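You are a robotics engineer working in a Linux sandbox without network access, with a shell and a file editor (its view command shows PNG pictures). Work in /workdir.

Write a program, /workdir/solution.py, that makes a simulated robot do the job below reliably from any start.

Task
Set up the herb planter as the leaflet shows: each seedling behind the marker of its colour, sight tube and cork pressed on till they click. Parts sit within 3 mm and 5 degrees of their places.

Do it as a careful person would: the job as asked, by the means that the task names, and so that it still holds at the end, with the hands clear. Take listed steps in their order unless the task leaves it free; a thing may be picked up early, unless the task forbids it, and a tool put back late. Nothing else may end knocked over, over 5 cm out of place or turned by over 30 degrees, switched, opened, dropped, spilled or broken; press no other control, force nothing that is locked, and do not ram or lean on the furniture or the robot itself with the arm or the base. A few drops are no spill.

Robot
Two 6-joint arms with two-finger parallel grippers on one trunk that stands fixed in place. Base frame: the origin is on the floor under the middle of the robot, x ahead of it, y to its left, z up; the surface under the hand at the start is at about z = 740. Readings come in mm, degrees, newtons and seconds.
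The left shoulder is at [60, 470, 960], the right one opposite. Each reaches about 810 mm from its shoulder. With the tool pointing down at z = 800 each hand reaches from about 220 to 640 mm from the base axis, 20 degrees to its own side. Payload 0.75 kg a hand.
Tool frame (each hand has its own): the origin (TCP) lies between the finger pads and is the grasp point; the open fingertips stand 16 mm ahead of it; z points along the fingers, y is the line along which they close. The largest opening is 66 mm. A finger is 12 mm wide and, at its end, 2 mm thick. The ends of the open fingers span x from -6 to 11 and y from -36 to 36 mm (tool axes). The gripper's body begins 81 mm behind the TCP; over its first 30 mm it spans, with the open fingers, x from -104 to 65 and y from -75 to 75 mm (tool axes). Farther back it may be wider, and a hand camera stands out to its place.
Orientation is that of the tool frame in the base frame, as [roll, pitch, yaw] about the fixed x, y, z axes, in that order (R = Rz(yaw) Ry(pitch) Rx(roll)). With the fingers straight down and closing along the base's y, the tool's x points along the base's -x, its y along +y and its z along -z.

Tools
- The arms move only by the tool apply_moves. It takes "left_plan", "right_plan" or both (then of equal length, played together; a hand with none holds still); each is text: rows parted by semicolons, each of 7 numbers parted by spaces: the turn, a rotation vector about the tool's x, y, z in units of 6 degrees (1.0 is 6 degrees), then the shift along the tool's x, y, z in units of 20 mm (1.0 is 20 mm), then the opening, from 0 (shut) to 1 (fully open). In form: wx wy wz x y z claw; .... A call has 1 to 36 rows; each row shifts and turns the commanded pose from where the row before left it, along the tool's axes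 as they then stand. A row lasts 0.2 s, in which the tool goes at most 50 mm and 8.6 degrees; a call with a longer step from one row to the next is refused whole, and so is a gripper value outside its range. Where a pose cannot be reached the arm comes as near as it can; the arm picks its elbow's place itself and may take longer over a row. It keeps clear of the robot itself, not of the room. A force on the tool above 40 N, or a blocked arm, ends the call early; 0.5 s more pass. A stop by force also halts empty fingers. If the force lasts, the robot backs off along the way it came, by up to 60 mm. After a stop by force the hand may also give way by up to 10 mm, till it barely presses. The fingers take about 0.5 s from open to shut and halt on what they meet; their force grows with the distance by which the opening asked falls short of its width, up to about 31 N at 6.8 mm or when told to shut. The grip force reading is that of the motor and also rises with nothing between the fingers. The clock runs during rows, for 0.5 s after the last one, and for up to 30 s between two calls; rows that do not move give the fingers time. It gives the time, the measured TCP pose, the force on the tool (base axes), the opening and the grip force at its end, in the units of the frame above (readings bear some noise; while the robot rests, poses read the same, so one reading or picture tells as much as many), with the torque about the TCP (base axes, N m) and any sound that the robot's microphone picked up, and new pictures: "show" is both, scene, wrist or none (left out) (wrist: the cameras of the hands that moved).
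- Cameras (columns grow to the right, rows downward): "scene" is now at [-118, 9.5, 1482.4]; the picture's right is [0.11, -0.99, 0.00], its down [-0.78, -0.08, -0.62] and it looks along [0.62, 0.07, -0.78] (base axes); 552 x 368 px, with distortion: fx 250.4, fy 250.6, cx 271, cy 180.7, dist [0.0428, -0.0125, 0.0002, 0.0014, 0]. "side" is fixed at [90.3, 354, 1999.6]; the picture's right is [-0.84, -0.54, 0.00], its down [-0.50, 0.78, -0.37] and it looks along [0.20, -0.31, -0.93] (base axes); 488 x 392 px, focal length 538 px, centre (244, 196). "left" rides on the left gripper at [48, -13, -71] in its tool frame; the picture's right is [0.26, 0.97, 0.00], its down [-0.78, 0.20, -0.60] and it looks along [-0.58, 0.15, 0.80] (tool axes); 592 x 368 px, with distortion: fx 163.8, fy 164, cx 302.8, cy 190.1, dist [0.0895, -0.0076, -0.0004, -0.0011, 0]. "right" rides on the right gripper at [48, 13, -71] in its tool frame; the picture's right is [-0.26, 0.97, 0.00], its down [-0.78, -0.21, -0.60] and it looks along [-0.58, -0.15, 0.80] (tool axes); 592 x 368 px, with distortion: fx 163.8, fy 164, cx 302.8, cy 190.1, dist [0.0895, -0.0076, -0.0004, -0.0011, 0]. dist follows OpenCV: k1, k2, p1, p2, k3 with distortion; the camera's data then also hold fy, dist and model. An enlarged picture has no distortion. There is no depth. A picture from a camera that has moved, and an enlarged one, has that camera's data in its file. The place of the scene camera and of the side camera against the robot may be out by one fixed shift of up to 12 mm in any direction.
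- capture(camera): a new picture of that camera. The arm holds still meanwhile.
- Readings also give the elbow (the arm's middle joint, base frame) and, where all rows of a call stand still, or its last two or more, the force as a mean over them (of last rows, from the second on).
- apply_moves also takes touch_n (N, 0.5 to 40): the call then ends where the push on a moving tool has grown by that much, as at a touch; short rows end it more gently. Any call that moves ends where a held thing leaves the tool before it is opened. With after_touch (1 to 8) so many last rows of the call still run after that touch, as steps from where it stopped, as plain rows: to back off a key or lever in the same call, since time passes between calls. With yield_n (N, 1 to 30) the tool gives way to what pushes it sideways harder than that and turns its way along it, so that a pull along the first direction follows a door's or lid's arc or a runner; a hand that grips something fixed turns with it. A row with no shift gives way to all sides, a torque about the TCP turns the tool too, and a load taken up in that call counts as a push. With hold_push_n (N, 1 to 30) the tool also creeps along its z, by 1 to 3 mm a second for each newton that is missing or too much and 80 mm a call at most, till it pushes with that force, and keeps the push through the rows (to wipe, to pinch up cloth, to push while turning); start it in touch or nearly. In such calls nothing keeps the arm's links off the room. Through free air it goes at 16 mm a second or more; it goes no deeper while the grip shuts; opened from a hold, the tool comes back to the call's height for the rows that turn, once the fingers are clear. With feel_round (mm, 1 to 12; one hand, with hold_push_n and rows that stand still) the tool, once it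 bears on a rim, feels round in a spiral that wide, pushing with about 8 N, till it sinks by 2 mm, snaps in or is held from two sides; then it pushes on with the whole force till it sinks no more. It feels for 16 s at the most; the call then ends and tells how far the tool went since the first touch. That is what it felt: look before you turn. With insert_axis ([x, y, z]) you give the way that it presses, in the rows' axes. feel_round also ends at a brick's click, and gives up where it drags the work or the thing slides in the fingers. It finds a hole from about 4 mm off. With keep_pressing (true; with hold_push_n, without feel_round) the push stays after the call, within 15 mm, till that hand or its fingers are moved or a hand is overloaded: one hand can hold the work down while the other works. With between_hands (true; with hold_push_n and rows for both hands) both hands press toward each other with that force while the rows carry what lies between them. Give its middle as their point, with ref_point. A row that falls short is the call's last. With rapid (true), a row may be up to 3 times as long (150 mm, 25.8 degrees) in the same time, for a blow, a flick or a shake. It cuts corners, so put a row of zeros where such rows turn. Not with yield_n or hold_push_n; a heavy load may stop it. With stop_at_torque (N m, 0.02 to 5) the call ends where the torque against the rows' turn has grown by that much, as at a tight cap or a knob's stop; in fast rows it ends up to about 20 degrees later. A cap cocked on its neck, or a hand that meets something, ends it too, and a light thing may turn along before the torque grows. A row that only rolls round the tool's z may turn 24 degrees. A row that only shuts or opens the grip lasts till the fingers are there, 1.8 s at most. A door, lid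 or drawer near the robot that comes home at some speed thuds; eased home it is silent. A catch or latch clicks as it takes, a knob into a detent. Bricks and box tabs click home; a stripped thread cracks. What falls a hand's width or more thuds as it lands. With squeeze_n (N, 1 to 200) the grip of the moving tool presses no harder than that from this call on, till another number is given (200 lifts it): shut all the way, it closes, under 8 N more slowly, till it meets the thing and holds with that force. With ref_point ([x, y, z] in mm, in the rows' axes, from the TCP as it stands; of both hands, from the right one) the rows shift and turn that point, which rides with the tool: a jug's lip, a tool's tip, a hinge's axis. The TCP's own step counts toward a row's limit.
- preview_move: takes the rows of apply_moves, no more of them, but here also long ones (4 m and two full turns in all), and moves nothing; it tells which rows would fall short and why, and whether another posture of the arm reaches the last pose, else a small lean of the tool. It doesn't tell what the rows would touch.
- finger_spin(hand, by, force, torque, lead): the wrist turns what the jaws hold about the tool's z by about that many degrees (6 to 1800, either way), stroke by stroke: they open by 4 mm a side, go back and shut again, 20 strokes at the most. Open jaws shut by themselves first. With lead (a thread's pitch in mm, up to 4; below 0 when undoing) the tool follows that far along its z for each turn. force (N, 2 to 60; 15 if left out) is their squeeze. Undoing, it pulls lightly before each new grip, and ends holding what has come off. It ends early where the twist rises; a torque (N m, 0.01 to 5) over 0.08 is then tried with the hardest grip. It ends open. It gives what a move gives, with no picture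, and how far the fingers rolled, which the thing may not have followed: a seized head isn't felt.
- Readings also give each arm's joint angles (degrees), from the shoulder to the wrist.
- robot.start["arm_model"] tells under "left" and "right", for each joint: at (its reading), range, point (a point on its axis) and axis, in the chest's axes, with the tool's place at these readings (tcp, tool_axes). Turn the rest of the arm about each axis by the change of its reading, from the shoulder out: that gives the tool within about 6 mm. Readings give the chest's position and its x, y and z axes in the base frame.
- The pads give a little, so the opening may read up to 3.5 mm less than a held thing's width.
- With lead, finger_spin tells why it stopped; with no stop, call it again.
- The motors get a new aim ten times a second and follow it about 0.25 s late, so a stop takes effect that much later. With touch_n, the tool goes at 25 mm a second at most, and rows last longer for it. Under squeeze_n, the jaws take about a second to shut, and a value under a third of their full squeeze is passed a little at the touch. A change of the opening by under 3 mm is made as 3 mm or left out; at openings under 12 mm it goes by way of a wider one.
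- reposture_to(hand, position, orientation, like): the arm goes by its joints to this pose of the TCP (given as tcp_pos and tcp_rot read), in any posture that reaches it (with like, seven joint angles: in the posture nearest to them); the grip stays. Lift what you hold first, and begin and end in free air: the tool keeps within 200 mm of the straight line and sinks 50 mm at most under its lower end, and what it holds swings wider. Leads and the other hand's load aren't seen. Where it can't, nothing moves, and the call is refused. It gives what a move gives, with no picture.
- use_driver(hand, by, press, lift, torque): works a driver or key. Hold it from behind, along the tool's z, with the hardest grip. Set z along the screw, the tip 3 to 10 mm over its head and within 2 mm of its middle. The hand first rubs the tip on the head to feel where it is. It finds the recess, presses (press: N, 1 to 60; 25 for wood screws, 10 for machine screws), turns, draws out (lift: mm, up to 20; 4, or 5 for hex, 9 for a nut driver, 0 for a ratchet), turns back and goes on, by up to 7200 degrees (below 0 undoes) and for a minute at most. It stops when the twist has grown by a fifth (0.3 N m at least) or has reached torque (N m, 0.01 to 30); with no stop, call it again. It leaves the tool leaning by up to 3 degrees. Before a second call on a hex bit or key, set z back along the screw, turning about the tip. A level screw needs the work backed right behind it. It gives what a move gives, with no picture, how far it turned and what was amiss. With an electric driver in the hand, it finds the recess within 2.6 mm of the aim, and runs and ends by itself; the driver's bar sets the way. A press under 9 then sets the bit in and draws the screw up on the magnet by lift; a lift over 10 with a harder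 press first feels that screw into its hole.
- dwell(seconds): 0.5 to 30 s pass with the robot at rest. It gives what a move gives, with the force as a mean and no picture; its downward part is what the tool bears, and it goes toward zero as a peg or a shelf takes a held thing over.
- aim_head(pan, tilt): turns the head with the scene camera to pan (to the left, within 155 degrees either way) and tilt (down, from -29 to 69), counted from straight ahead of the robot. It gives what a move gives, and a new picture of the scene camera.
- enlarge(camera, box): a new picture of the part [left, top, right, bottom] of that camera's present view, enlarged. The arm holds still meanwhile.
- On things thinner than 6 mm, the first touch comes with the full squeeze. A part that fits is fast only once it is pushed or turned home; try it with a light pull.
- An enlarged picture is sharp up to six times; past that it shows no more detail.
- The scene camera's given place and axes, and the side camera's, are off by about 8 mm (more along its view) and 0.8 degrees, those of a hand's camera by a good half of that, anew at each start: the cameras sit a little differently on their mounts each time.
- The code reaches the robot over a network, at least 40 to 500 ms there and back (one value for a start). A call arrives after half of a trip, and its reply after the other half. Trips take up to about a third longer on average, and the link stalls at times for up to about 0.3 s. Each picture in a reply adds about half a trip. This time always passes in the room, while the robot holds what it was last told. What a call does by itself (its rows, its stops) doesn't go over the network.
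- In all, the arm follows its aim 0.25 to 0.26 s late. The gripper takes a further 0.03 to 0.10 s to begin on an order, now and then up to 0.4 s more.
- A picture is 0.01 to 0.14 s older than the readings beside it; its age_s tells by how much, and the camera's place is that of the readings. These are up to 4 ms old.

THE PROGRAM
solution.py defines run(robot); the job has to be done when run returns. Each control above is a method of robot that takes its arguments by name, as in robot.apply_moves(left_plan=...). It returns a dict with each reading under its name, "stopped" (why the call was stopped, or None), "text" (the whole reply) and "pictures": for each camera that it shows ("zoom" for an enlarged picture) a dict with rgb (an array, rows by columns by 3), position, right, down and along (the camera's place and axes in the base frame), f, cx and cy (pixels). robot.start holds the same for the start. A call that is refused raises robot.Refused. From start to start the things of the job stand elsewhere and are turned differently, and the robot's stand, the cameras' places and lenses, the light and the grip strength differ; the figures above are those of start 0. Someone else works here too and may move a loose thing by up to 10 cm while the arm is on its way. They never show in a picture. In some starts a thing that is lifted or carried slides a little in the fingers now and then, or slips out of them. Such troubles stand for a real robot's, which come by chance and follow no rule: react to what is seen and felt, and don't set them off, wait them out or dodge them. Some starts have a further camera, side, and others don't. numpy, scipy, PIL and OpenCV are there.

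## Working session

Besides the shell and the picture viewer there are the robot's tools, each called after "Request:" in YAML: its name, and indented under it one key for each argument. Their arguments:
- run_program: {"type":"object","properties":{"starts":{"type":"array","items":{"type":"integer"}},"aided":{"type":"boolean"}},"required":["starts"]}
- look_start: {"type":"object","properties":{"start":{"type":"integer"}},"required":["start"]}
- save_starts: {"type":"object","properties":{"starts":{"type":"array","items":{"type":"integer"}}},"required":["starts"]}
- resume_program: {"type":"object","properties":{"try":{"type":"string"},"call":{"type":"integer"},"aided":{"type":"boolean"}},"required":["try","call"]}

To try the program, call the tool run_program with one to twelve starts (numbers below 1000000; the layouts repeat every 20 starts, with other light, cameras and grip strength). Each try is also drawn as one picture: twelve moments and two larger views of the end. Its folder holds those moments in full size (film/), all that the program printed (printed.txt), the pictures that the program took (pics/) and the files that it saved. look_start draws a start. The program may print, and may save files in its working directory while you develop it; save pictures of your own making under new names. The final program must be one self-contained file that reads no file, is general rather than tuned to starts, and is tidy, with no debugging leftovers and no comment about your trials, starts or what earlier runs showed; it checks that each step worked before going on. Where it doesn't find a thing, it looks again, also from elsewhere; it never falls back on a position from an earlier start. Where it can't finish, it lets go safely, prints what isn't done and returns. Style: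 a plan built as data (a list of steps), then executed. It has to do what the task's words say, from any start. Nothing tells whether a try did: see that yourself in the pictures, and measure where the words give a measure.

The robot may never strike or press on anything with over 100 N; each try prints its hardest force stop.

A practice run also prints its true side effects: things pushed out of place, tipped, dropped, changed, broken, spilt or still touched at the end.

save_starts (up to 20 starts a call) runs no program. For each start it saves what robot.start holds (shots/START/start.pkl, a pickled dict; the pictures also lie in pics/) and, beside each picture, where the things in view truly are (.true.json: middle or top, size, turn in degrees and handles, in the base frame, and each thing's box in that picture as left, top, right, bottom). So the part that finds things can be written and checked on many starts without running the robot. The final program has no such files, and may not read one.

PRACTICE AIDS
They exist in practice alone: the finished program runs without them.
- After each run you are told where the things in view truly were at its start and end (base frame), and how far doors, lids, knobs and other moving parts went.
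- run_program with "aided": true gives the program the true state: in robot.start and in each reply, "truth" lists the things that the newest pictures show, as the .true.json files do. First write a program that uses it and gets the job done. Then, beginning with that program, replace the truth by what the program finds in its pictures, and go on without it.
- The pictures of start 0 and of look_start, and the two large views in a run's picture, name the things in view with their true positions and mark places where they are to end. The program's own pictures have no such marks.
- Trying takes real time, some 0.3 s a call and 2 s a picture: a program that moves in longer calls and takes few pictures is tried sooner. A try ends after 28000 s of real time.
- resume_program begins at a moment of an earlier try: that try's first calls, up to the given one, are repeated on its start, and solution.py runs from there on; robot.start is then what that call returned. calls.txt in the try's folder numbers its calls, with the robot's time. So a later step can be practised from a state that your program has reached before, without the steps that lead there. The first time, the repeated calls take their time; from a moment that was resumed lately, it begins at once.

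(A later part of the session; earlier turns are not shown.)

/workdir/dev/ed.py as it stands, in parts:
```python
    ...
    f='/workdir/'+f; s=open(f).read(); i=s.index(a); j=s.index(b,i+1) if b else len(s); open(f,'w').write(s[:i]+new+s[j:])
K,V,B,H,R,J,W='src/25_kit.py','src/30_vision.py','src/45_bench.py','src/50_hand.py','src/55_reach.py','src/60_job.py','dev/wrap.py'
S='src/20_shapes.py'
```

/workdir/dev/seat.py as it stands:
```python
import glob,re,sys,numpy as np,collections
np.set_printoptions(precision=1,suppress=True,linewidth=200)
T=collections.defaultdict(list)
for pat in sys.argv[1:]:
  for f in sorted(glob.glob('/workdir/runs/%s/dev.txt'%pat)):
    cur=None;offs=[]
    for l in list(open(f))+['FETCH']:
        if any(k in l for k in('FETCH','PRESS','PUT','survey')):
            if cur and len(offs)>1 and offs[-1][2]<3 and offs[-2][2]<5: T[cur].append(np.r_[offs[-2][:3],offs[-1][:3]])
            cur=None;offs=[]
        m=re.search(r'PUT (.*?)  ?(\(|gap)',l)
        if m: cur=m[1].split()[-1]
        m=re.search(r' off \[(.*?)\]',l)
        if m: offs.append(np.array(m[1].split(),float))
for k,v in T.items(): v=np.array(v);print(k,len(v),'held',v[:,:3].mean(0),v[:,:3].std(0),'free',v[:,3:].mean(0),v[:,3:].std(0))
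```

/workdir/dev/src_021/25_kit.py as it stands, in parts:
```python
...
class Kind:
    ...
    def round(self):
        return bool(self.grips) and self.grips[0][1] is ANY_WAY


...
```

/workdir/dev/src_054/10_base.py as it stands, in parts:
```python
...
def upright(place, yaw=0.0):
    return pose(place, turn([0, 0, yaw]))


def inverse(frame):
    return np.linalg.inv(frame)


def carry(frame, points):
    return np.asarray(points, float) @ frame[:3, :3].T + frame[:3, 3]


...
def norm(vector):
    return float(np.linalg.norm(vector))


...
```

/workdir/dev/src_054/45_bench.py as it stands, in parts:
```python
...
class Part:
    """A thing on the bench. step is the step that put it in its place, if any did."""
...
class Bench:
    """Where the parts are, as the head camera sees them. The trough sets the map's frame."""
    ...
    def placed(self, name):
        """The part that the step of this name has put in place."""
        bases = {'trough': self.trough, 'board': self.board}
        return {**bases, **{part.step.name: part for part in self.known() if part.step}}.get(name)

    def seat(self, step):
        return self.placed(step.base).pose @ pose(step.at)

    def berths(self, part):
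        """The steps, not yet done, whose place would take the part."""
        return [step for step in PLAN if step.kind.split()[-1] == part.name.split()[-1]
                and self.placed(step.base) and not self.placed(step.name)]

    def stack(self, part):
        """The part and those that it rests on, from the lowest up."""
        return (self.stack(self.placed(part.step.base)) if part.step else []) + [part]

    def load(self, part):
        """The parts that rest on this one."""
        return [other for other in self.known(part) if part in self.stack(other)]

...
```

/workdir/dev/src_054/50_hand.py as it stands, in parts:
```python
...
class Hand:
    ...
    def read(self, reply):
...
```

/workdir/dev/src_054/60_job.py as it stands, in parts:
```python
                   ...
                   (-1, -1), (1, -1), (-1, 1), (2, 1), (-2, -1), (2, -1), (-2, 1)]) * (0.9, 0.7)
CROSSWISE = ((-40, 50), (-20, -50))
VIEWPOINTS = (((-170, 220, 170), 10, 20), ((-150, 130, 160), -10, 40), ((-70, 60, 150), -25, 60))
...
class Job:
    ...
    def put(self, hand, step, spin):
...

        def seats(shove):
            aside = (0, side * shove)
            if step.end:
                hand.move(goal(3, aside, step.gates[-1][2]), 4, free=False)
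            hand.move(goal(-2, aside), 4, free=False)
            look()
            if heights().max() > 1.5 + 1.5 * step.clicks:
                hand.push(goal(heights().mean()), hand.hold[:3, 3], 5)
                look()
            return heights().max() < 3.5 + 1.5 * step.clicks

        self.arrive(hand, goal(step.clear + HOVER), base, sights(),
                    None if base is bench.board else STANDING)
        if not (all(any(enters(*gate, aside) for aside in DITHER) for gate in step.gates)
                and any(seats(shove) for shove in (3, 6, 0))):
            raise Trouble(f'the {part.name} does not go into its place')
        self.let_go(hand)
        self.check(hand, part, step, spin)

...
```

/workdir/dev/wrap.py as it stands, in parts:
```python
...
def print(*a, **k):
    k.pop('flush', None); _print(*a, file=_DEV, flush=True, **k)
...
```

```bash
cd /workdir && W=200 dev/lg 051_start23 0 330 | head -150; python3 dev/seat.py '051*' '041*' '042*'
```

```text
#7 survey missing [] 
#13 fit0 cal left d=[-4.8 -6.3 -0.8 2.4 -1.5 2.3] 0.90
#13 fit0 cal left d=[-5.6 -21.2 -0.8 2.4 -1.5 2.3] 0.90
#13 fit0 cal left d=[-10.1 -11 11.2 2.4 -1.5 2.3] 0.90
#13 calibrated left [50.4 -15.3 -75.3] 0.66 true-read [-1.2 7.3 -0.8 2.5 -1.4 -0.7]
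#20 fit0 cal right d=[-15.6 7.3 2.6 -1.6 -4.4 -1.4] 0.90
#20 fit0 cal right d=[-7.4 23.3 -9.4 -1.6 -4.4 -1.4] 0.90
#20 fit0 cal right d=[-5.1 3.4 -9.4 -1.6 -4.4 -1.4] 0.90
#20 calibrated right [47.2 16.5 -76.1] 0.63 true-read [-5.4 16.2 2.6 -1.8 -4.3 4.6]
#20 FETCH float [387.4 151.8 752] lean 0 left h-45 t15 t 60.5
#23 fit1 left d=[0.2 -0.3 0.8 0.6 0.7 -0.2] 0.89 | float [0 -0.5 0 0 0 0] 53/0.92
#27 fit1 left d=[0.5 -0.2 -0.4 -0.1 0.1 0.1] 0.91 | float [-0.2 0.3 0 0 0 0] 240/0.99
#30 line_up 3 [0.1 -0.1 0 0.5 0.2 0] up 4.5
#31 sink 1 [-0.6 -1.1 0 0.3 0.1 0.3] F [-1.5 1 1.7]
#32 shut 6.6
#34 fit1 left d=[0 0.2 -0.4 -0.1 0 0] 0.90 | float [0 -0.9 -0.4 -0.6 0.3 0.6] 189/0.99
#36 PUT float gap 6.6 h-44 t15
#39 fit1 left d=[1.2 -0.6 -0.2 -0.2 -0.4 0] 0.90 | trough [-0.5 -0.1 0 0 0 -0.1] 1531/0.97 | float [0.8 -0.3 -0.9 0.1 -0.8 -0.1] 218/0.98
#39 off [0.6 0.6 50.2 -0.6 -0.8 0.3] gap 6.6 F [-5.9 4 -0.2]
#42 fit1 left d=[0.1 0.2 0.2 0 0 0] 0.92 | trough [0.1 -0.1 0 0 0 0] 1437/0.96 | float [0.7 -0.1 -0.3 0 -1.1 0] 211/0.98
#42 off [2.9 -1.3 29.4 -0.9 -1.1 0.3] gap 6.6 F [-5.2 4.1 0.6]
#44 line_up 2 [-0.1 -0.2 0 -0.4 -0.6 0] up 5.9
#49 sink 5 [-0.5 0.5 -7.1 -0.1 -0.4 -0.1] F [0 -0.3 1.5]
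#51 fit1 left d=[-0.1 -0.2 0.1 0.1 0.1 0] 0.91 | trough [0 0 0 0 0 0] 1389/0.96 | float [0.1 -0.1 0.1 -0.1 0.6 0] 209/1.00
#51 off [-0.1 0.7 16 0.4 0.1 0] gap 6.6 F [0 -0.3 1.5]
#54 fit1 left d=[-0.2 0.2 -0.3 -0.1 -0.3 0.1] 0.89 | trough [0 0.2 0 0 0 0.1] 1424/0.95 | float [-0.5 -0.1 0.9 -0.3 1.7 0.3] 154/0.95
#54 off [0.3 0.5 0 1.8 1 -0.4] gap 6.6 F [-3.7 2.4 6.4]
#59 fit1 left d=[0.7 -0.1 -0.4 0.1 0.3 -0.1] 0.92 | float [0.3 0.4 -0.3 0 -0.6 0] 169/0.95
#59 off [0.1 0.3 -0.3 0 -0.6 0] gap 19.5 F [0.4 0.2 -2.8]
#59 FETCH deck [393.2 -48.5 752] lean 0 right h0 t10 t 122.5
#62 fit1 right d=[0.4 0.3 -0.6 -0.1 -0.5 -0.5] 0.90 | deck [-1 0.1 0 0 0 0] 728/0.91 | ?basil seedling 39/0.30
#66 fit1 right d=[0.1 -0.1 0.1 0.1 -0.1 -0.1] 0.92 | deck [0.5 0 0 0 0 -0.2] 1357/0.88
#69 line_up 3 [0.1 0.1 0 -0.3 -0.1 0] up 6.6
#70 sink 1 [0.1 -0.3 -0.7 -0.4 -0.1 0.1] F [-3 -3.6 0.5]
#71 shut 28.5
#73 fit1 right d=[-0.2 1.5 1 0.1 0.3 0] 0.98 | deck [-0.1 0.2 -0.3 0.1 0.1 0.1] 1156/0.90
#75 PUT deck gap 28.5 h0 t10
#79 fit1 right d=[0 -1.3 0.2 -0.2 -0.5 -0.2] 0.92 | trough [-0.9 -0.1 0 0 0 0] 1909/0.93 | deck [0.1 0 -0.2 -0.1 -0.3 0.1] 1828/0.93
#79 off [-1.4 -1.8 34.4 -0.7 -0.4 -0.3] gap 28.5 F [-4.1 -3.5 -0.6]
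#83 fit1 right d=[0.8 0.7 -0.7 -0.2 0.1 -0.3] 0.93 | trough [0.8 0.3 0 0 0 -0.2] 1853/0.92 | deck [0 0 0 0 0 0] 1788/0.92
#83 off [1.1 0.8 33.1 0 -0.1 -0.3] gap 28.5 F [-5.2 -3.9 -0.9]
#87 line_up 4 [-0.1 0.2 0 -0.2 0.4 0.1] up 1.8
#90 sink 3 [-1.4 -1 -6.7 -0.6 0.9 0.2] F [-6.6 -5.5 -1.5]
#93 fit1 right d=[1 0.3 -0.2 -0.1 0.3 -0.3] 0.88 | trough [0.7 0.4 0 0 0 0] 1788/0.86 | deck [0 0.1 0 0 -0.1 0] 1861/0.92
#93 off [-1.3 -1 20.3 -0.9 1 0.2] gap 28.5 F [-6.6 -5.5 -1.5]
#97 fit1 right d=[0.6 0 0.4 -0.1 0 -0.2] 0.88 | trough [0.9 0.1 0 0 0 -0.1] 1675/0.85 | deck [0 -0.1 0.1 -0.1 0.1 0] 1892/0.92
#97 off [1.1 -0.7 10.8 1.9 0.1 0] gap 28.5 F [7.9 6.6 -3.1]
#99 line_up 2 [0.1 0.2 0 0.2 0.1 0] up 7.8
#103 sink 4 [-0.9 -0.3 -5.6 -0.2 0.6 0.1] F [-6.3 -4.7 -1]
#106 fit1 right d=[0.8 0.5 -0.5 -0.1 0.1 -0.2] 0.93 | trough [0.7 0.5 0 0 0 0] 1810/0.93 | deck [0.1 0 -0.1 0.1 0 0.1] 1604/0.92
#106 off [-0.7 0.8 5.4 1.5 0.6 0] gap 28.5 F [-6.3 -4.7 -1]
#111 fit1 right d=[0.8 -0.6 0.6 0.2 0 -0.2] 0.95 | trough [1.1 -0.8 0 0 0 -0.1] 1797/0.94 | deck [0.1 -0.1 0 0.1 0.2 0] 1421/0.92
#111 off [-0.9 -0.4 3 0.5 -0.4 0.2] gap 28.5 F [-6.6 -4.6 0.4]
#112 push 5 [-0.8 -0.6 -1.6 0.1 0.1 0.2] F [-3.1 -4 2.5]
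#115 fit1 right d=[0.8 0.4 -0.8 -0.2 0.1 -0.3] 0.95 | trough [0.7 0.4 0 0 0 -0.1] 1780/0.95 | deck [0 -0.1 -0.1 0.1 0.3 0] 1424/0.92
#115 off [-0.8 -1.1 0.8 -0.1 0.3 0.2] gap 28.5 F [-3.1 -4 2.5]
#120 fit1 right d=[-0.5 0.4 0.6 -0.1 -0.1 0.3] 0.93 | deck [-1.2 -0.3 1 -0.2 0.2 0.5] 1189/0.93
#120 off [-1.1 -0.4 1 -0.2 0.2 0.5] gap 41.3 F [0.7 -0.2 -2.3]
#120 FETCH tube [532.8 152.6 752] lean 0 left h-35 t20 t 208.7
#123 fit2 left d=[0.6 -0.7 -0.8 0.3 0.2 0.1] 0.93 | tube [0.4 -0.6 0 0 0 0] 100/0.89
#127 fit2 left d=[0.7 -0.3 0.1 0.2 0.2 0] 0.94 | tube [1.1 -0.3 0 0 0 0] 575/0.91
#131 line_up 4 [-0.2 -0.1 0 -0.2 -0.3 0] up 5.1
#132 sink 1 [0.6 0.4 -0.9 -0.1 -0.6 0] F [-3.3 2.4 0.8]
#133 shut 24.6
#135 fit1 left d=[-0.7 0.1 0.3 -0.1 -0.3 -0.1] 0.88 | tube [0.2 0.7 -1.6 -0.2 0.7 0.4] 462/0.89
#137 PUT sight tube gap 24.6 h-45 t21
#140 fit2 left d=[1.8 1.4 0.1 -0.2 0.5 -0.1] 0.88 | tube [0.1 0 -0.3 0 -0.4 0] 401/0.91
#140 off [0.5 3.3 22.7 -0.2 0 -0.3] gap 24.6 F [-0.7 0.2 0.4]
#143 fit1 left d=[0 0 0 0 0 0.1] 0.90 | tube [-0.1 0 0.3 -0.1 0.1 0.2] 423/0.92
#143 off [-0.4 1.9 8.5 0.5 0.2 -0.6] gap 24.6 F [-2.3 2.4 0.9]
#145 line_up 2 [0.1 -0.1 0 0 0.1 0] up 3.2
#148 sink 3 [1.6 -0.9 0.8 -0.3 -0.1 -0.1] F [-2.8 3.6 6.8]
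#151 fit1 left d=[0.1 -0.1 -0.1 0 0 0] 0.91 | tube [0.1 0 -0.3 0.1 0 -0.2] 417/0.89
#151 off [2.4 -0.2 7.7 -0.3 -0.1 0] gap 24.6 F [2.5 -1.3 -1.8]
#154 line_up 3 [-0.1 0.1 0 -0.1 0.1 0] up 10.5
#158 sink 4 [0.6 -1.5 0.7 -0.2 0 0] F [-3.8 4.1 5.5]
#161 fit1 left d=[0 0.1 -0.1 0 -0.1 0] 0.92 | tube [0 0 0.1 0 0 0.1] 413/0.91
#161 off [1.2 -1.7 12.1 -0.6 -0.4 0] gap 24.6 F [6.1 -5.2 -0.6]
#163 line_up 2 [0 -0.1 0 0.2 0 0] up 6.9
#166 sink 3 [-0.8 0.1 -3.5 0.3 0 0] F [-2.3 2.8 0.9]
#168 fit1 left d=[0 0.4 0 0 0 0] 0.89 | tube [0 0 0.1 0 0.3 0] 456/0.92
#168 off [-0.6 0.6 2.9 0.5 0.3 -0.1] gap 24.6 F [-2.3 2.8 0.9]
#171 fit1 left d=[0 0 0.3 0 0.1 0] 0.93 | tube [0 0 0.1 -0.1 0.3 0.1] 457/0.93
#171 off [-0.1 0.1 1 0.3 0 0.3] gap 24.6 F [-0.9 0.7 11.4]
#176 fit1 left d=[-0.1 -0.1 -0.5 0 0 -0.1] 0.94 | tube [-0.1 0.5 1.1 0.1 0.1 0] 519/0.95
#176 off [-0.1 0.4 1.1 0.1 0.1 0] gap 37.4 F [0.3 -0.3 -3.4]
#176 PRESS tube
#178 fit1 left d=[0.8 0.3 -0.4 0 0.1 -0.1] 0.92
#180 line_up 1 [0 -0.2 0 0.2 0 0] up 9.7
#181 sink 1 [-0.3 0.4 1.3 0.3 0 0] F [-4 3.3 1]
#182 push 8 [-0.5 0.9 0.3 0 0 0] F [3.7 -2.7 15.2]
 #183 ['heard: snap']
#183 push 13 [-0.6 0.8 -0.6 0.1 0.1 0] F [-1.1 1.7 16.9]
#185 FETCH cork [463 154.4 752] lean 0 left h-25 t20 t 311.0
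#187 fit1 left d=[-2 -1.4 0.4 0.2 -0.2 0.2] 0.88 | cork [0.5 -0.4 0 0 0 0] 77/0.86
#191 fit2 left d=[-0.4 -0.1 0.3 0.2 0.1 0] 0.85 | cork [-0.4 -0.5 0 0 0 0] 302/0.76
#193 line_up 2 [0.1 -0.3 0 -0.5 0.3 0] up 4.3
#194 sink 1 [0.7 -0.6 -0.2 -0.6 0.3 -0.1] F [-2.4 2.6 0.7]
#195 shut 30.4
#197 fit1 left d=[0.2 0 0.3 -0.1 0.3 0] 0.88 | cork [-0.6 -0.2 -0.1 -0.1 2.1 0] 253/0.87
#199 PUT stop (np.float64(-45.0), np.float64(-20.0), np.float64(0.0)) gap 30.4 h-65 t22
#202 fit2 left d=[-2.1 0.4 -0.3 -0.2 -0.2 -0.2] 0.88 | board [0 0 0 0 0 0] 63/0.91 | cork [0.1 0.1 -0.1 0.2 -0.2 -0.3] 246/0.94
#202 off [-0.9 5.1 10.5 0.5 -0.3 0.2] gap 30.4 F [-3.3 5.9 1.2]
#205 fit1 left d=[-0.3 0.3 -0.4 -0.1 0 0] 0.86 | board [0 0 0 0 0 0] 46/1.00 | cork [0 0.1 0.1 0.2 0.1 -0.3] 241/0.95
#205 off [3.1 -2.5 -0.2 -0.1 0.1 0.4] gap 30.4 F [-4.1 6 2.7]
#210 fit1 left d=[1.4 -0.2 -0.3 0 0 -0.2] 0.90 | cork [2.9 -0.3 -0.7 0.2 0.6 0] 285/0.84
#210 off [7.3 -7.6 -0.7 0.2 0.6 0.3] gap 43.3 F [1.7 -0.6 -2.4]
#210 FETCH cork [390.7 -76.1 752] lean 0 right h81 t10 t 349.4
#213 fit2 right d=[1.1 -6.1 0.7 -0.5 1.1 0.7] 0.89 | cork [0.5 -0.1 0 0 0 0] 71/0.85
#217 fit1 right d=[-0.5 -0.5 0.2 0 -0.1 0] 0.84 | cork [-0.1 -0.6 0 0 0 0] 292/0.89
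#218 line_up 1 [0 -0.2 0 0.2 -0.3 0] up 5.8
#219 sink 1 [-0.1 0.5 0 0.3 -0.2 -0.2] F [-1.4 -2.2 1.8]
#220 shut 30.4
#222 fit1 right d=[0 -0.3 -0.4 0.2 0.1 0.1] 0.85 | cork [0.3 -0.1 -0.2 -0.2 -0.6 0.2] 247/0.87
#224 PUT cork gap 30.4 h35 t9
#227 fit2 right d=[1.7 1.2 -1 -0.3 0 -0.5] 0.92 | cork [0.2 0.2 -0.7 0.1 0.1 -0.1] 247/0.85
#227 off [1.2 1.9 20 -0.4 0.2 -0.6] gap 30.4 F [-0.6 0.6 0.9]
#230 fit1 right d=[-0.1 0.6 0.1 -0.1 0 -0.1] 0.91 | cork [0 0 0.2 0.1 -0.1 -0.1] 249/0.86
#230 off [2.1 2.1 14.8 -0.1 -0.5 0.1] gap 30.4 F [4.6 2.7 -0.6]
#231 line_up 1 [-0.2 0.1 0 -0.5 0 0] up 4.0
#234 sink 3 [-1.4 -0.6 -6.1 -0.8 0.4 0.1] F [-0.3 -0.2 1.3]
#236 fit1 right d=[0 0 0.1 0 0 -0.1] 0.97 | cork [-0.2 0.1 -0.1 -0.6 4.2 0.6] 230/0.91
#236 off [-1.2 -0.6 4.9 -2.7 4.2 -0.2] gap 30.4 F [-0.3 -0.2 1.3]
#239 fit1 right d=[0.1 -0.1 -0.1 0 0.1 0] 0.96 | cork [-0.1 0.1 0 -0.4 -0.3 0.4] 228/0.95
#239 off [0 0.6 1.8 0.8 -0.1 -0.5] gap 30.4 F [5.9 3.7 1.2]
#244 fit1 right d=[0.1 0.1 0.2 0 0 -0.1] 0.96 | cork [0.5 1 0 -0.3 0.3 0] 276/0.85
#244 off [0.5 0.9 0 -0.3 0.3 0] gap 43.3 F [0.9 0.5 -2.9]
#244 PRESS cork
#246 fit1 right d=[0 -0.3 -0.5 0.1 0 0.1] 0.92
#250 line_up 3 [-0.1 -0.2 0 -0.3 -0.1 0] up 5.3
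#251 sink 1 [0.7 0.7 1.8 -0.2 -0.2 -0.2] F [-4.1 -3.1 0.6]
#252 push 8 [0.7 0.5 1.4 -0.1 -0.3 -0.1] F [1.7 1.1 14.2]
#253 push 13 [0.5 0.3 1.2 0 -0.4 -0.2] F [0.4 0.9 17.2]
 #254 ['heard: snap']
#254 push 18 [0.3 0.2 0.3 0 -0.3 -0.1] F [1.7 1.5 18.8]
#256 FETCH pot [302.8 146.3 752] lean 0 right h65 t30 t 430.9
#258 fit2 right d=[1.1 1.2 0.8 0.2 -0.6 0.1] 0.90 | pot [-0.1 0.3 0 0 0 0] 207/0.91
#262 fit1 right d=[-0.1 0.1 -0.2 -0.2 0 -0.3] 0.93 | pot [0 0.4 0 0 0 0] 670/0.88
#264 line_up 2 [0.1 0.1 0 0.2 0.2 0] up 7.8
#265 sink 1 [-0.1 0.7 -0.7 0.4 0.2 0.2] F [-0.7 -1.8 1.9]
#266 shut 51.1
#268 fit1 right d=[0.2 1 0.2 -0.6 0.3 -0.2] 0.96 | pot [-0.3 -0.4 -0.8 -0.1 0.2 0.2] 585/0.88
#270 PUT basil pot gap 51.1 h45 t30
#273 fit1 right d=[0.7 -0.8 0 0.5 0.3 0.7] 0.91 | pot [0 -0.1 0.4 -0.1 0.1 0.3] 438/0.92
#273 off [3.8 -1 35.1 0.7 0.6 -0.1] gap 51.1 F [0.1 -0.3 1.5]
#276 fit1 right d=[0.1 0.2 0 0 0.1 0.4] 0.91 | pot [0.1 0.1 0.1 0 -0.3 -0.1] 484/0.87
#276 off [-1 0.7 25.2 0.4 -0.3 0.1] gap 51.1 F [5.1 5.8 -1.9]
#279 line_up 3 [0 0.2 0 0 -0.4 0] up 8.9
#282 sink 3 [-0.6 -0.3 -5.4 -0.2 -0.2 0] F [1.1 1.9 1]
#284 fit1 right d=[0.7 0.5 0 -0.1 0.1 0.2] 0.90 | pot [0.1 0 -0.1 -0.2 1.2 0.4] 460/0.81
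float 23 held [ 0.4 -0.3 -0.1] [1.1 0.7 1. ] free [-0.7 -0.2  0.2] [0.6 0.4 0.5]
deck 24 held [-0.7  0.2  1. ] [0.7 0.7 0.5] free [-0.3  0.4  0.5] [0.8 0.8 0.6]
tube 23 held [-0.   0.2  1.2] [0.2 0.5 0.3] free [-0.   0.2  1. ] [0.4 0.5 0.3]
stop 24 held [ 1.3 -0.7 -0. ] [1.  0.9 0.5] free [ 2.3 -1.9  0.1] [1.9 2.1 0.5]
cork 23 held [0.4 0.  1.5] [0.5 0.7 0.3] free [0.6 0.2 1. ] [0.8 0.6 0.8]
pot 69 held [0.7 0.9 0.1] [0.7 1.  0.6] free [ 0.5  0.9 -0.5] [0.6 0.9 0.3]
seedling 70 held [-0.5  0.4  1. ] [0.7 0.6 0.5] free [-0.3  0.3  0.8] [0.7 0.5 0.4]
marker 69 held [ 0.3 -0.4 -0.5] [1.1 0.6 0.8] free [ 0.4 -0.2  0.1] [0.5 0.5 0.3]
```

```bash
cd /workdir && cat > dev/ends2.py <<'P'
import glob,sys,re,ast,pickle,numpy as np
np.set_printoptions(precision=2,suppress=True,linewidth=220)
rows={'deck':[], 'pot':[], 'seed':[]}
def tru(T,name,y):
    b=[q for q in T if 'trough' in q['name']]
    c=[q for q in T if name in q['name'] and 'board' not in q['name']]
    if not b or not c: return None
    b=b[0]; yaw=np.radians(b['yaw']+90); R=np.array([[np.cos(yaw),-np.sin(yaw)],[np.sin(yaw),np.cos(yaw)]])
    org=np.array(b['centre'][:2])+R@(7.05,0)
    r=[R.T@(np.array(q['centre'][:2])-org)-(0,y) for q in c]
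    r=min(r,key=np.linalg.norm)
    return r if np.linalg.norm(r)<6 else None
for d in sorted(sum((glob.glob('/workdir/runs/'+a) for a in sys.argv[1:]),[])):
    try: L=pickle.load(open(d+'/log.pkl','rb'))
    except OSError: continue
    for e in L:
        if not e['truth'] or not e['tag']: continue
        B=e['bodies']; tr=[b for b in B if b['name']=='trough']
        held=[b for b in B if b['rides'] and b['name']]
        if not tr or not held or tr[0]['seen']<100: continue
        inv=np.linalg.inv(tr[0]['pose'])
        hn=held[0]['name']
        for b in B:
            if b['rides'] or not b['name']: continue
            r=(inv@b['pose'])[:3,3]
            if b['name']=='deck' and hn=='pot' and abs(r[2]-44)<3 and b['seen']>100:
                t=tru(e['truth'],'deck',0)
                if t is not None: rows['deck'].append((hash(d),*r[:2],*t))
            if b['name']=='pot' and 'seedling' in hn and abs(r[2]-33.7)<3 and b['seen']>100:
                y=70*round(r[1]/70); t=tru(e['truth'],'pot',y)
                if t is not None: rows['pot'].append((hash(d),r[0],r[1]-y,*t))
for k,v in rows.items():
    if not v: continue
    v=np.array(v)[:,1:]
    print(k,len(v),'map mean',v[:,:2].mean(0),'std',v[:,:2].std(0),'true mean',v[:,2:].mean(0),v[:,2:].std(0),'resid',(v[:,:2]-v[:,2:]).mean(0),(v[:,:2]-v[:,2:]).std(0),'corr',[round(np.corrcoef(v[:,i],v[:,2+i])[0,1],2) for i in (0,1)])
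P
python3 dev/ends2.py '029*' '030*' '032*' '034*' '042*' '051*'; W=200 dev/lg 051_start23 284 460 | head -120
```

```text
deck 615 map mean [ 0.16 -0.31] std [0.57 0.71] true mean [-0.33 -0.12] [0.68 0.8 ] resid [ 0.49 -0.19] [0.56 0.52] corr [np.float64(0.62), np.float64(0.77)]
pot 1320 map mean [ 0.41 -0.07] std [0.91 0.86] true mean [ 0.01 -0.11] [0.93 0.89] resid [0.39 0.04] [0.52 0.56] corr [np.float64(0.84), np.float64(0.79)]
#284 fit1 right d=[0.7 0.5 0 -0.1 0.1 0.2] 0.90 | pot [0.1 0 -0.1 -0.2 1.2 0.4] 460/0.81
#284 off [-1 -1 20.1 -1 0.8 -0.3] gap 51.1 F [1.1 1.9 1]
#287 fit1 right d=[0.6 -0.9 0.2 -0.1 0.2 0.1] 0.97 | pot [-0.2 -0.1 0.2 0 -1.1 0.1] 519/0.88
#287 off [0.3 0.8 0.8 0.6 -0.6 0] gap 51.1 F [0 0.3 1.1]
#292 fit1 right d=[0.4 1.1 0.2 -0.1 0 0.2] 0.95 | pot [0.7 1.8 -0.7 0.2 0.4 0] 589/0.91
#292 off [0.5 1.2 -0.7 0.2 0.4 0] gap 64.4 F [0.5 1.4 -2.7]
#292 FETCH pot [303.1 63.2 752] lean 0 right h65 t20 t 489.6
#294 fit1 right d=[-1.3 -2 0.2 0 -0.3 -0.2] 0.93 | pot [0 -0.4 0 0 0 0] 182/0.92
#298 fit1 right d=[0 0.1 -0.2 0.1 -0.3 -0.2] 0.92 | pot [0 -0.1 0 0 0 0] 702/0.91
#299 line_up 1 [-0.1 -0.2 0 0 -0.2 0] up 4.2
#301 sink 2 [0 -0.1 -0.5 0 -0.2 0] F [-0.9 -2.2 1.6]
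#302 shut 51.1
#304 fit1 right d=[-0.1 0.1 0.2 -0.2 0 -0.1] 0.96 | pot [0.2 -0.1 -0.3 -0.2 0.3 0.3] 625/0.90
#306 PUT chives pot gap 51.1 h46 t20
#309 fit2 right d=[0.9 -0.6 -0.8 0.2 0.1 0] 0.88 | pot [0 0 0.1 -0.3 0 0.5] 505/0.94
#309 off [5.7 -0.8 32.5 0.7 0.7 -0.3] gap 51.1 F [-1.8 -1.6 1]
#312 fit1 right d=[-0.2 -0.5 0.3 0.1 0 0] 0.92 | pot [0 0 -0.1 0.1 0.4 -0.1] 519/0.93
#312 off [1.1 0.8 30.1 -0.3 -0.1 0.4] gap 51.1 F [6 5.6 -1]
#313 line_up 1 [-0.2 0.1 0 -0.4 0.3 0.1] up 5.7
#315 sink 2 [-2.6 -1.9 -5.4 -0.6 0.6 0] F [-5 -3.8 0.1]
#317 fit2 right d=[0.5 0.4 0.1 -0.1 0.1 0.1] 0.92 | pot [0.1 0 0 0 0.1 0] 547/0.81
#317 off [-2.2 -1.7 19.9 -0.8 0.6 -0.1] gap 51.1 F [-5 -3.8 0.1]
#320 fit1 right d=[0.3 -0.2 -0.1 0 0.1 0.1] 0.95 | pot [-0.3 0 0.2 -0.1 0 0.2] 543/0.91
#320 off [0.3 0.6 -0.4 0.3 0 -0.3] gap 51.1 F [0.6 1.5 8.5]
#325 fit1 right d=[0.2 0 -0.1 0 -0.1 0.1] 0.95 | pot [0.6 0.6 -0.8 0.2 -0.2 0] 607/0.95
#325 off [0.4 0.6 -0.8 0.2 -0.2 0] gap 64.4 F [1.2 0.7 -3.6]
#325 FETCH pot [303.5 -20 752] lean 0 right h65 t10 t 551.3
#327 fit1 right d=[-1.3 0.2 0.4 -0.1 0.1 -0.2] 0.90 | pot [-0.2 -0.4 0 0 0 0] 170/0.97
#331 fit1 right d=[-0.2 -0.2 -0.4 0.1 -0.1 -0.1] 0.91 | pot [0.1 -0.1 0 0 0 0] 672/0.96
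#334 line_up 3 [0.1 0.2 0 0.4 0 0] up 5.0
#335 sink 1 [0 0.8 -0.7 0.7 0.1 0.1] F [-0.5 -2.1 1.6]
#336 shut 51.1
#338 fit1 right d=[0 0 -0.4 0 -0.1 -0.1] 0.85 | pot [0.1 0.1 -0.3 -0.3 0.1 0.2] 611/0.94
#340 PUT parsley pot gap 51.1 h56 t11
#343 fit2 right d=[-0.6 1.1 0.2 -0.2 -0.4 -0.4] 0.88 | pot [0 0 -0.1 -0.2 0.2 0.1] 546/0.89
#343 off [-0.3 -2.3 29.1 -0.3 0.7 0.1] gap 51.1 F [-3 -1.8 0.6]
#346 fit1 right d=[0.2 -0.2 0 0.1 0 0.3] 0.90 | pot [0 0 0 -0.1 0 0] 485/0.93
#346 off [3.8 2.6 36.5 0.7 -0.9 0.2] gap 51.1 F [7.5 4.5 -0.2]
#347 line_up 1 [0.2 0.1 0 0 0.2 0.1] up 12.2
#350 sink 3 [-1.5 -1.1 -7.7 -0.5 0.7 0] F [-2.9 -3.2 0.1]
#352 fit1 right d=[0.5 0.7 -0.2 -0.1 0.1 -0.1] 0.91 | pot [0.1 0.2 -0.3 0.4 1.2 -0.3] 596/0.86
#352 off [-0.2 -1.4 18 -1.8 1 0.3] gap 51.1 F [-2.9 -3.2 0.1]
#355 fit1 right d=[-0.3 -0.2 0.1 -0.1 0 0] 0.93 | pot [-0.4 0 0.7 0.1 -0.8 -0.1] 552/0.93
#355 off [1.1 0.9 -0.6 0.5 -0.6 -0.4] gap 51.1 F [-3.5 -2.1 12.3]
#360 fit1 right d=[0.1 0.4 -0.1 0 0 0] 0.93 | pot [1.1 1.2 -0.8 0.5 -0.3 0] 612/0.97
#360 off [1.1 1.1 -0.8 0.5 -0.3 0] gap 64.4 F [2 0.8 -3.5]
#360 FETCH parsley seedling [304.5 -97.3 752] lean 0 right h55 t10 t 617.8
#362 fit1 right d=[-1.4 -0.1 0 0 0.2 0.3] 0.93 | parsley seedling [-1.7 1.5 0 0 0 0] 45/1.00
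#366 fit1 right d=[-0.8 0.2 -0.3 0.1 -0.1 0] 0.90 | parsley seedling [-0.5 0.2 0 0 0 0] 241/0.99
#369 line_up 3 [0 -0.3 0 -0.8 -0.2 -0.1] up 7.4
#371 sink 2 [1.1 0.5 0.4 -0.5 -0.4 -0.1] F [0.1 1.2 2.4]
#372 shut 32.0
#374 fit1 right d=[0.1 0.5 0.7 0 0.2 0] 0.84 | parsley seedling [0.7 -0.5 -1.1 0.2 -0.3 -0.1] 217/1.00
#376 PUT parsley seedling gap 32.0 h40 t9
#379 fit1 right d=[-0.1 -1.3 0.3 0 -0.5 -0.1] 0.95 | parsley seedling [0 0 0.2 -0.2 -0.1 0.1] 231/0.98
#379 off [-1 -4.5 42.6 0.2 0.2 -0.3] gap 32.0 F [0.1 -0.6 1.3]
#382 fit1 right d=[0.2 0 0 0 0 0] 0.94 | parsley seedling [0 0 -0.1 0.1 0.2 0] 231/1.00
#382 off [2 0.5 38.7 -0.2 -0.5 0.4] gap 32.0 F [6.9 4.9 -1.2]
#384 line_up 2 [-0.1 0.2 0 -0.2 -0.1 0] up 7.3
#386 sink 2 [-1.1 -0.5 -8.8 -0.5 0.2 0] F [-6 -3.3 0.3]
#388 fit1 right d=[0.7 -0.1 0 0 0.1 -0.1] 0.93 | parsley seedling [0 0 -0.2 0 -0.5 0] 195/0.83
#388 off [-0.6 0.2 24.2 -0.3 0 0.1] gap 32.0 F [-6 -3.3 0.3]
#391 fit1 right d=[1 -0.1 -0.3 0 0.3 -0.1] 0.93 | parsley seedling [0.3 0.1 -0.3 0 0.7 0.1] 119/1.00
#391 off [-0.2 0.4 0.9 0 0.5 0.2] gap 32.0 F [-0.8 -0.4 6.6]
#396 fit1 right d=[-0.8 0.3 0.2 -0.1 -0.2 0] 0.95 | parsley seedling [-0.6 0.3 0.5 0 0.1 0] 119/0.99
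#396 off [-0.1 0.5 0.5 0.1 0.1 0] gap 44.9 F [6.2 5 -0.4]
#396 FETCH basil seedling [304.8 -167.6 752] lean 0 left h-65 t35 t 688.2
#399 fit1 left d=[-1.2 0.6 1.4 0.2 0.1 0.2] 0.92 | basil seedling [-0.2 -0.1 0 0 0 0] 81/0.96
#403 fit1 left d=[0.2 -0.9 -1.3 0 -0.3 0.1] 0.93 | basil seedling [-0.5 -0.8 0 0 0 0] 333/0.98
#406 line_up 3 [-0.1 -0.1 0 -0.1 0 0] up 7.3
#407 sink 1 [-0.3 -0.3 -2.3 -0.3 0.1 0.2] F [-1.4 4.6 1.1]
#408 shut 32.0
#410 fit1 left d=[-0.1 -1.1 -0.1 0.1 -0.1 0] 0.92 | basil seedling [0.5 -0.1 -1.5 -0.2 -0.9 0.4] 286/0.99
#412 PUT basil seedling gap 32.0 h-70 t34
#415 fit1 left d=[0.6 1.1 1.5 -0.2 0.2 -0.1] 0.84 | ?tube 447/0.21 | basil seedling [0.4 -0.2 -0.7 -0.1 -0.4 0] 204/0.97
#415 off [1.5 -0.4 49.7 -0.5 0.6 -0.1] gap 32.0 F [1.1 -0.2 1.3]
#418 fit1 left d=[-0.1 -0.2 0 0.1 0 0] 0.95 | basil seedling [0.1 0 0 -0.1 0 0.2] 211/0.95
#418 off [-1.5 -1.1 36.8 -0.3 0.1 -0.4] gap 32.0 F [-0.3 0.5 2.2]
#421 line_up 3 [-0.2 -0.2 0 0 -0.4 0] up 2.2
#425 sink 4 [0.6 0 -5.4 0.1 -0.5 -0.2] F [-0.1 0 0.2]
#427 fit1 left d=[-0.6 0.2 0.7 0.1 -0.1 0.1] 0.90 | basil seedling [-0.1 0.1 0.2 0.1 0.5 -0.2] 213/0.78
#427 off [1.3 -0.9 27.6 0.3 -0.6 0] gap 32.0 F [-0.1 0 0.2]
#430 fit2 left d=[0.6 -0.6 -1 -0.2 0 -0.2] 0.87 | basil seedling [0.6 -0.2 -0.7 -0.2 0.9 0.4] 116/0.83
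#430 off [0.8 1.4 1.2 0.7 -0.8 0.2] gap 32.0 F [-5.9 5.1 7.4]
#435 fit1 left d=[0.4 0.2 -0.1 0 0.2 0] 0.94 | basil seedling [0.3 1 0.8 0.2 0.2 0] 153/0.97
#435 off [0.8 0.5 0.8 0.2 0 0] gap 45.2 F [0.4 -1.3 -2.9]
#435 FETCH chives seedling [305 -237.7 752] lean 0 right h5 t15 t 768.6
#438 fit1 right d=[0 -2.7 -2.1 0.4 0.2 0.4] 0.95 | chives seedling [0.5 0.3 0 0 0 0] 46/1.00
#442 fit1 right d=[0 -0.1 0.2 0.1 0 -0.1] 0.93 | chives seedling [0.5 -0.1 0 0 0 0] 276/0.99
#444 line_up 2 [0.1 0 0 -0.2 -0.4 -0.1] up 8.7
#445 sink 1 [1.5 1.5 0.7 0.3 -0.8 -0.3] F [-0.2 -0.1 2.1]
#446 shut 32.0
#448 fit1 right d=[-0.3 -0.1 -0.8 -0.4 -0.4 0] 0.94 | chives seedling [0 1 -0.5 0 -0.6 0.2] 250/0.99
#450 PUT chives seedling gap 32.0 h50 t15
#453 fit1 right d=[0.4 -0.1 1.6 0.1 0.1 -0.1] 0.94 | chives seedling [0.1 0.1 -0.2 -0.1 0.1 0.1] 241/1.00
#453 off [-0.6 -2.6 40.8 -0.3 0.3 -1.2] gap 32.0 F [0.4 0.7 1.2]
#456 fit1 right d=[0.2 -0.2 0.1 0 0.1 0] 0.94 | chives seedling [0 0 -0.1 0 0 0] 246/0.98
#456 off [1.4 -1.1 36.1 -0.2 -0.2 -0.2] gap 32.0 F [6.6 6 -0.5]
#457 line_up 1 [0 0 0 -0.1 0.1 -0.1] up 2.3
#459 sink 2 [-1.1 -0.5 -5.3 -0.4 0.4 0.2] F [1.2 0.9 0.5]
```

```bash
cd /workdir && python3 - <<'P'
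import re
def sub(f,a,b):
    s=open(f).read(); assert s.count(a)==1,(f,a); open(f,'w').write(s.replace(a,b))
sub('src/45_bench.py','''    def berths(self, part):
''','''    def leeway(self, step):
        """The level shift from a step's seat that makes up for the play of the parts under it."""
        root, *others = self.stack(self.placed(step.base))
        place = carry(root.pose, np.sum([step.at, *(part.step.at for part in others)], axis=0))
        return carry(inverse(self.seat(step)), place)[:2].clip(-2, 2) * (not step.clicks)

    def berths(self, part):
''')
sub('src/60_job.py','''        def seats(shove):
            aside = (0, side * shove)
''','''        def seats(shove, share):
            aside = share * bench.leeway(step) + (0, side * shove)
''')
sub('src/60_job.py','''any(seats(shove) for shove in (3, 6, 0))):''','''any(seats(*seating) for seating in SEATINGS)):''')
sub('src/60_job.py','''CROSSWISE = (''','''SEATINGS = ((3, 1), (6, 0), (0, 0))
CROSSWISE = (''')
P
grep -n "def carry" -A6 src/10_base.py; grep -n "Step(" src/55_reach.py; cat dev/opt.json; dev/build.sh; python3 - <<'P'
import sys; sys.path.insert(0,'/workdir')
import os; os.chdir('/tmp')
import numpy as np, solution as S
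b=S.Bench.__new__(S.Bench)
names=['trough','board']+[s.kind for s in S.PLAN]
b.parts=[S.Part(n) for n in names]; b.trough,b.board=b.parts[:2]
b.trough.pose=S.upright((510,-5,752),3); b.board.pose=S.upright((430,-5,752),3)
for p,s in zip(b.parts[2:],S.PLAN):
    sys.stdout.write('%s %s\n'%(s.name,b.leeway(s)))
    p.pose=b.seat(s)@S.upright((0.5,-1,0),90*p.kind.round); p.step=s
P
```

```text
53:def carry(frame, points):
54-    return np.asarray(points, float) @ frame[:3, :3].T + frame[:3, 3]
55-
56-
57-def nudged(frame, step):
58-    """The frame shifted by step[:3] and turned about its own origin by step[3:], in outer axes."""
59-    return pose(frame[:3, 3] + step[:3], turn(step[3:]) @ frame[:3, :3])
175:    places += [(Step('stop', part.name, 'board', tuple(spot), 5), attitude) for spot, attitude
{}
2448 lines
float [0. 0.]
deck [-0.  0.]
sight tube [-0.  0.]
cork [-0.  0.]
basil pot [-0.5  1. ]
chives pot [-0.5  1. ]
parsley pot [-0.5  1. ]
parsley seedling [2. 1.]
basil seedling [2. 1.]
chives seedling [2. 1.]
basil marker [ 0. -0.]
chives marker [0. 0.]
parsley marker [0. 0.]
```

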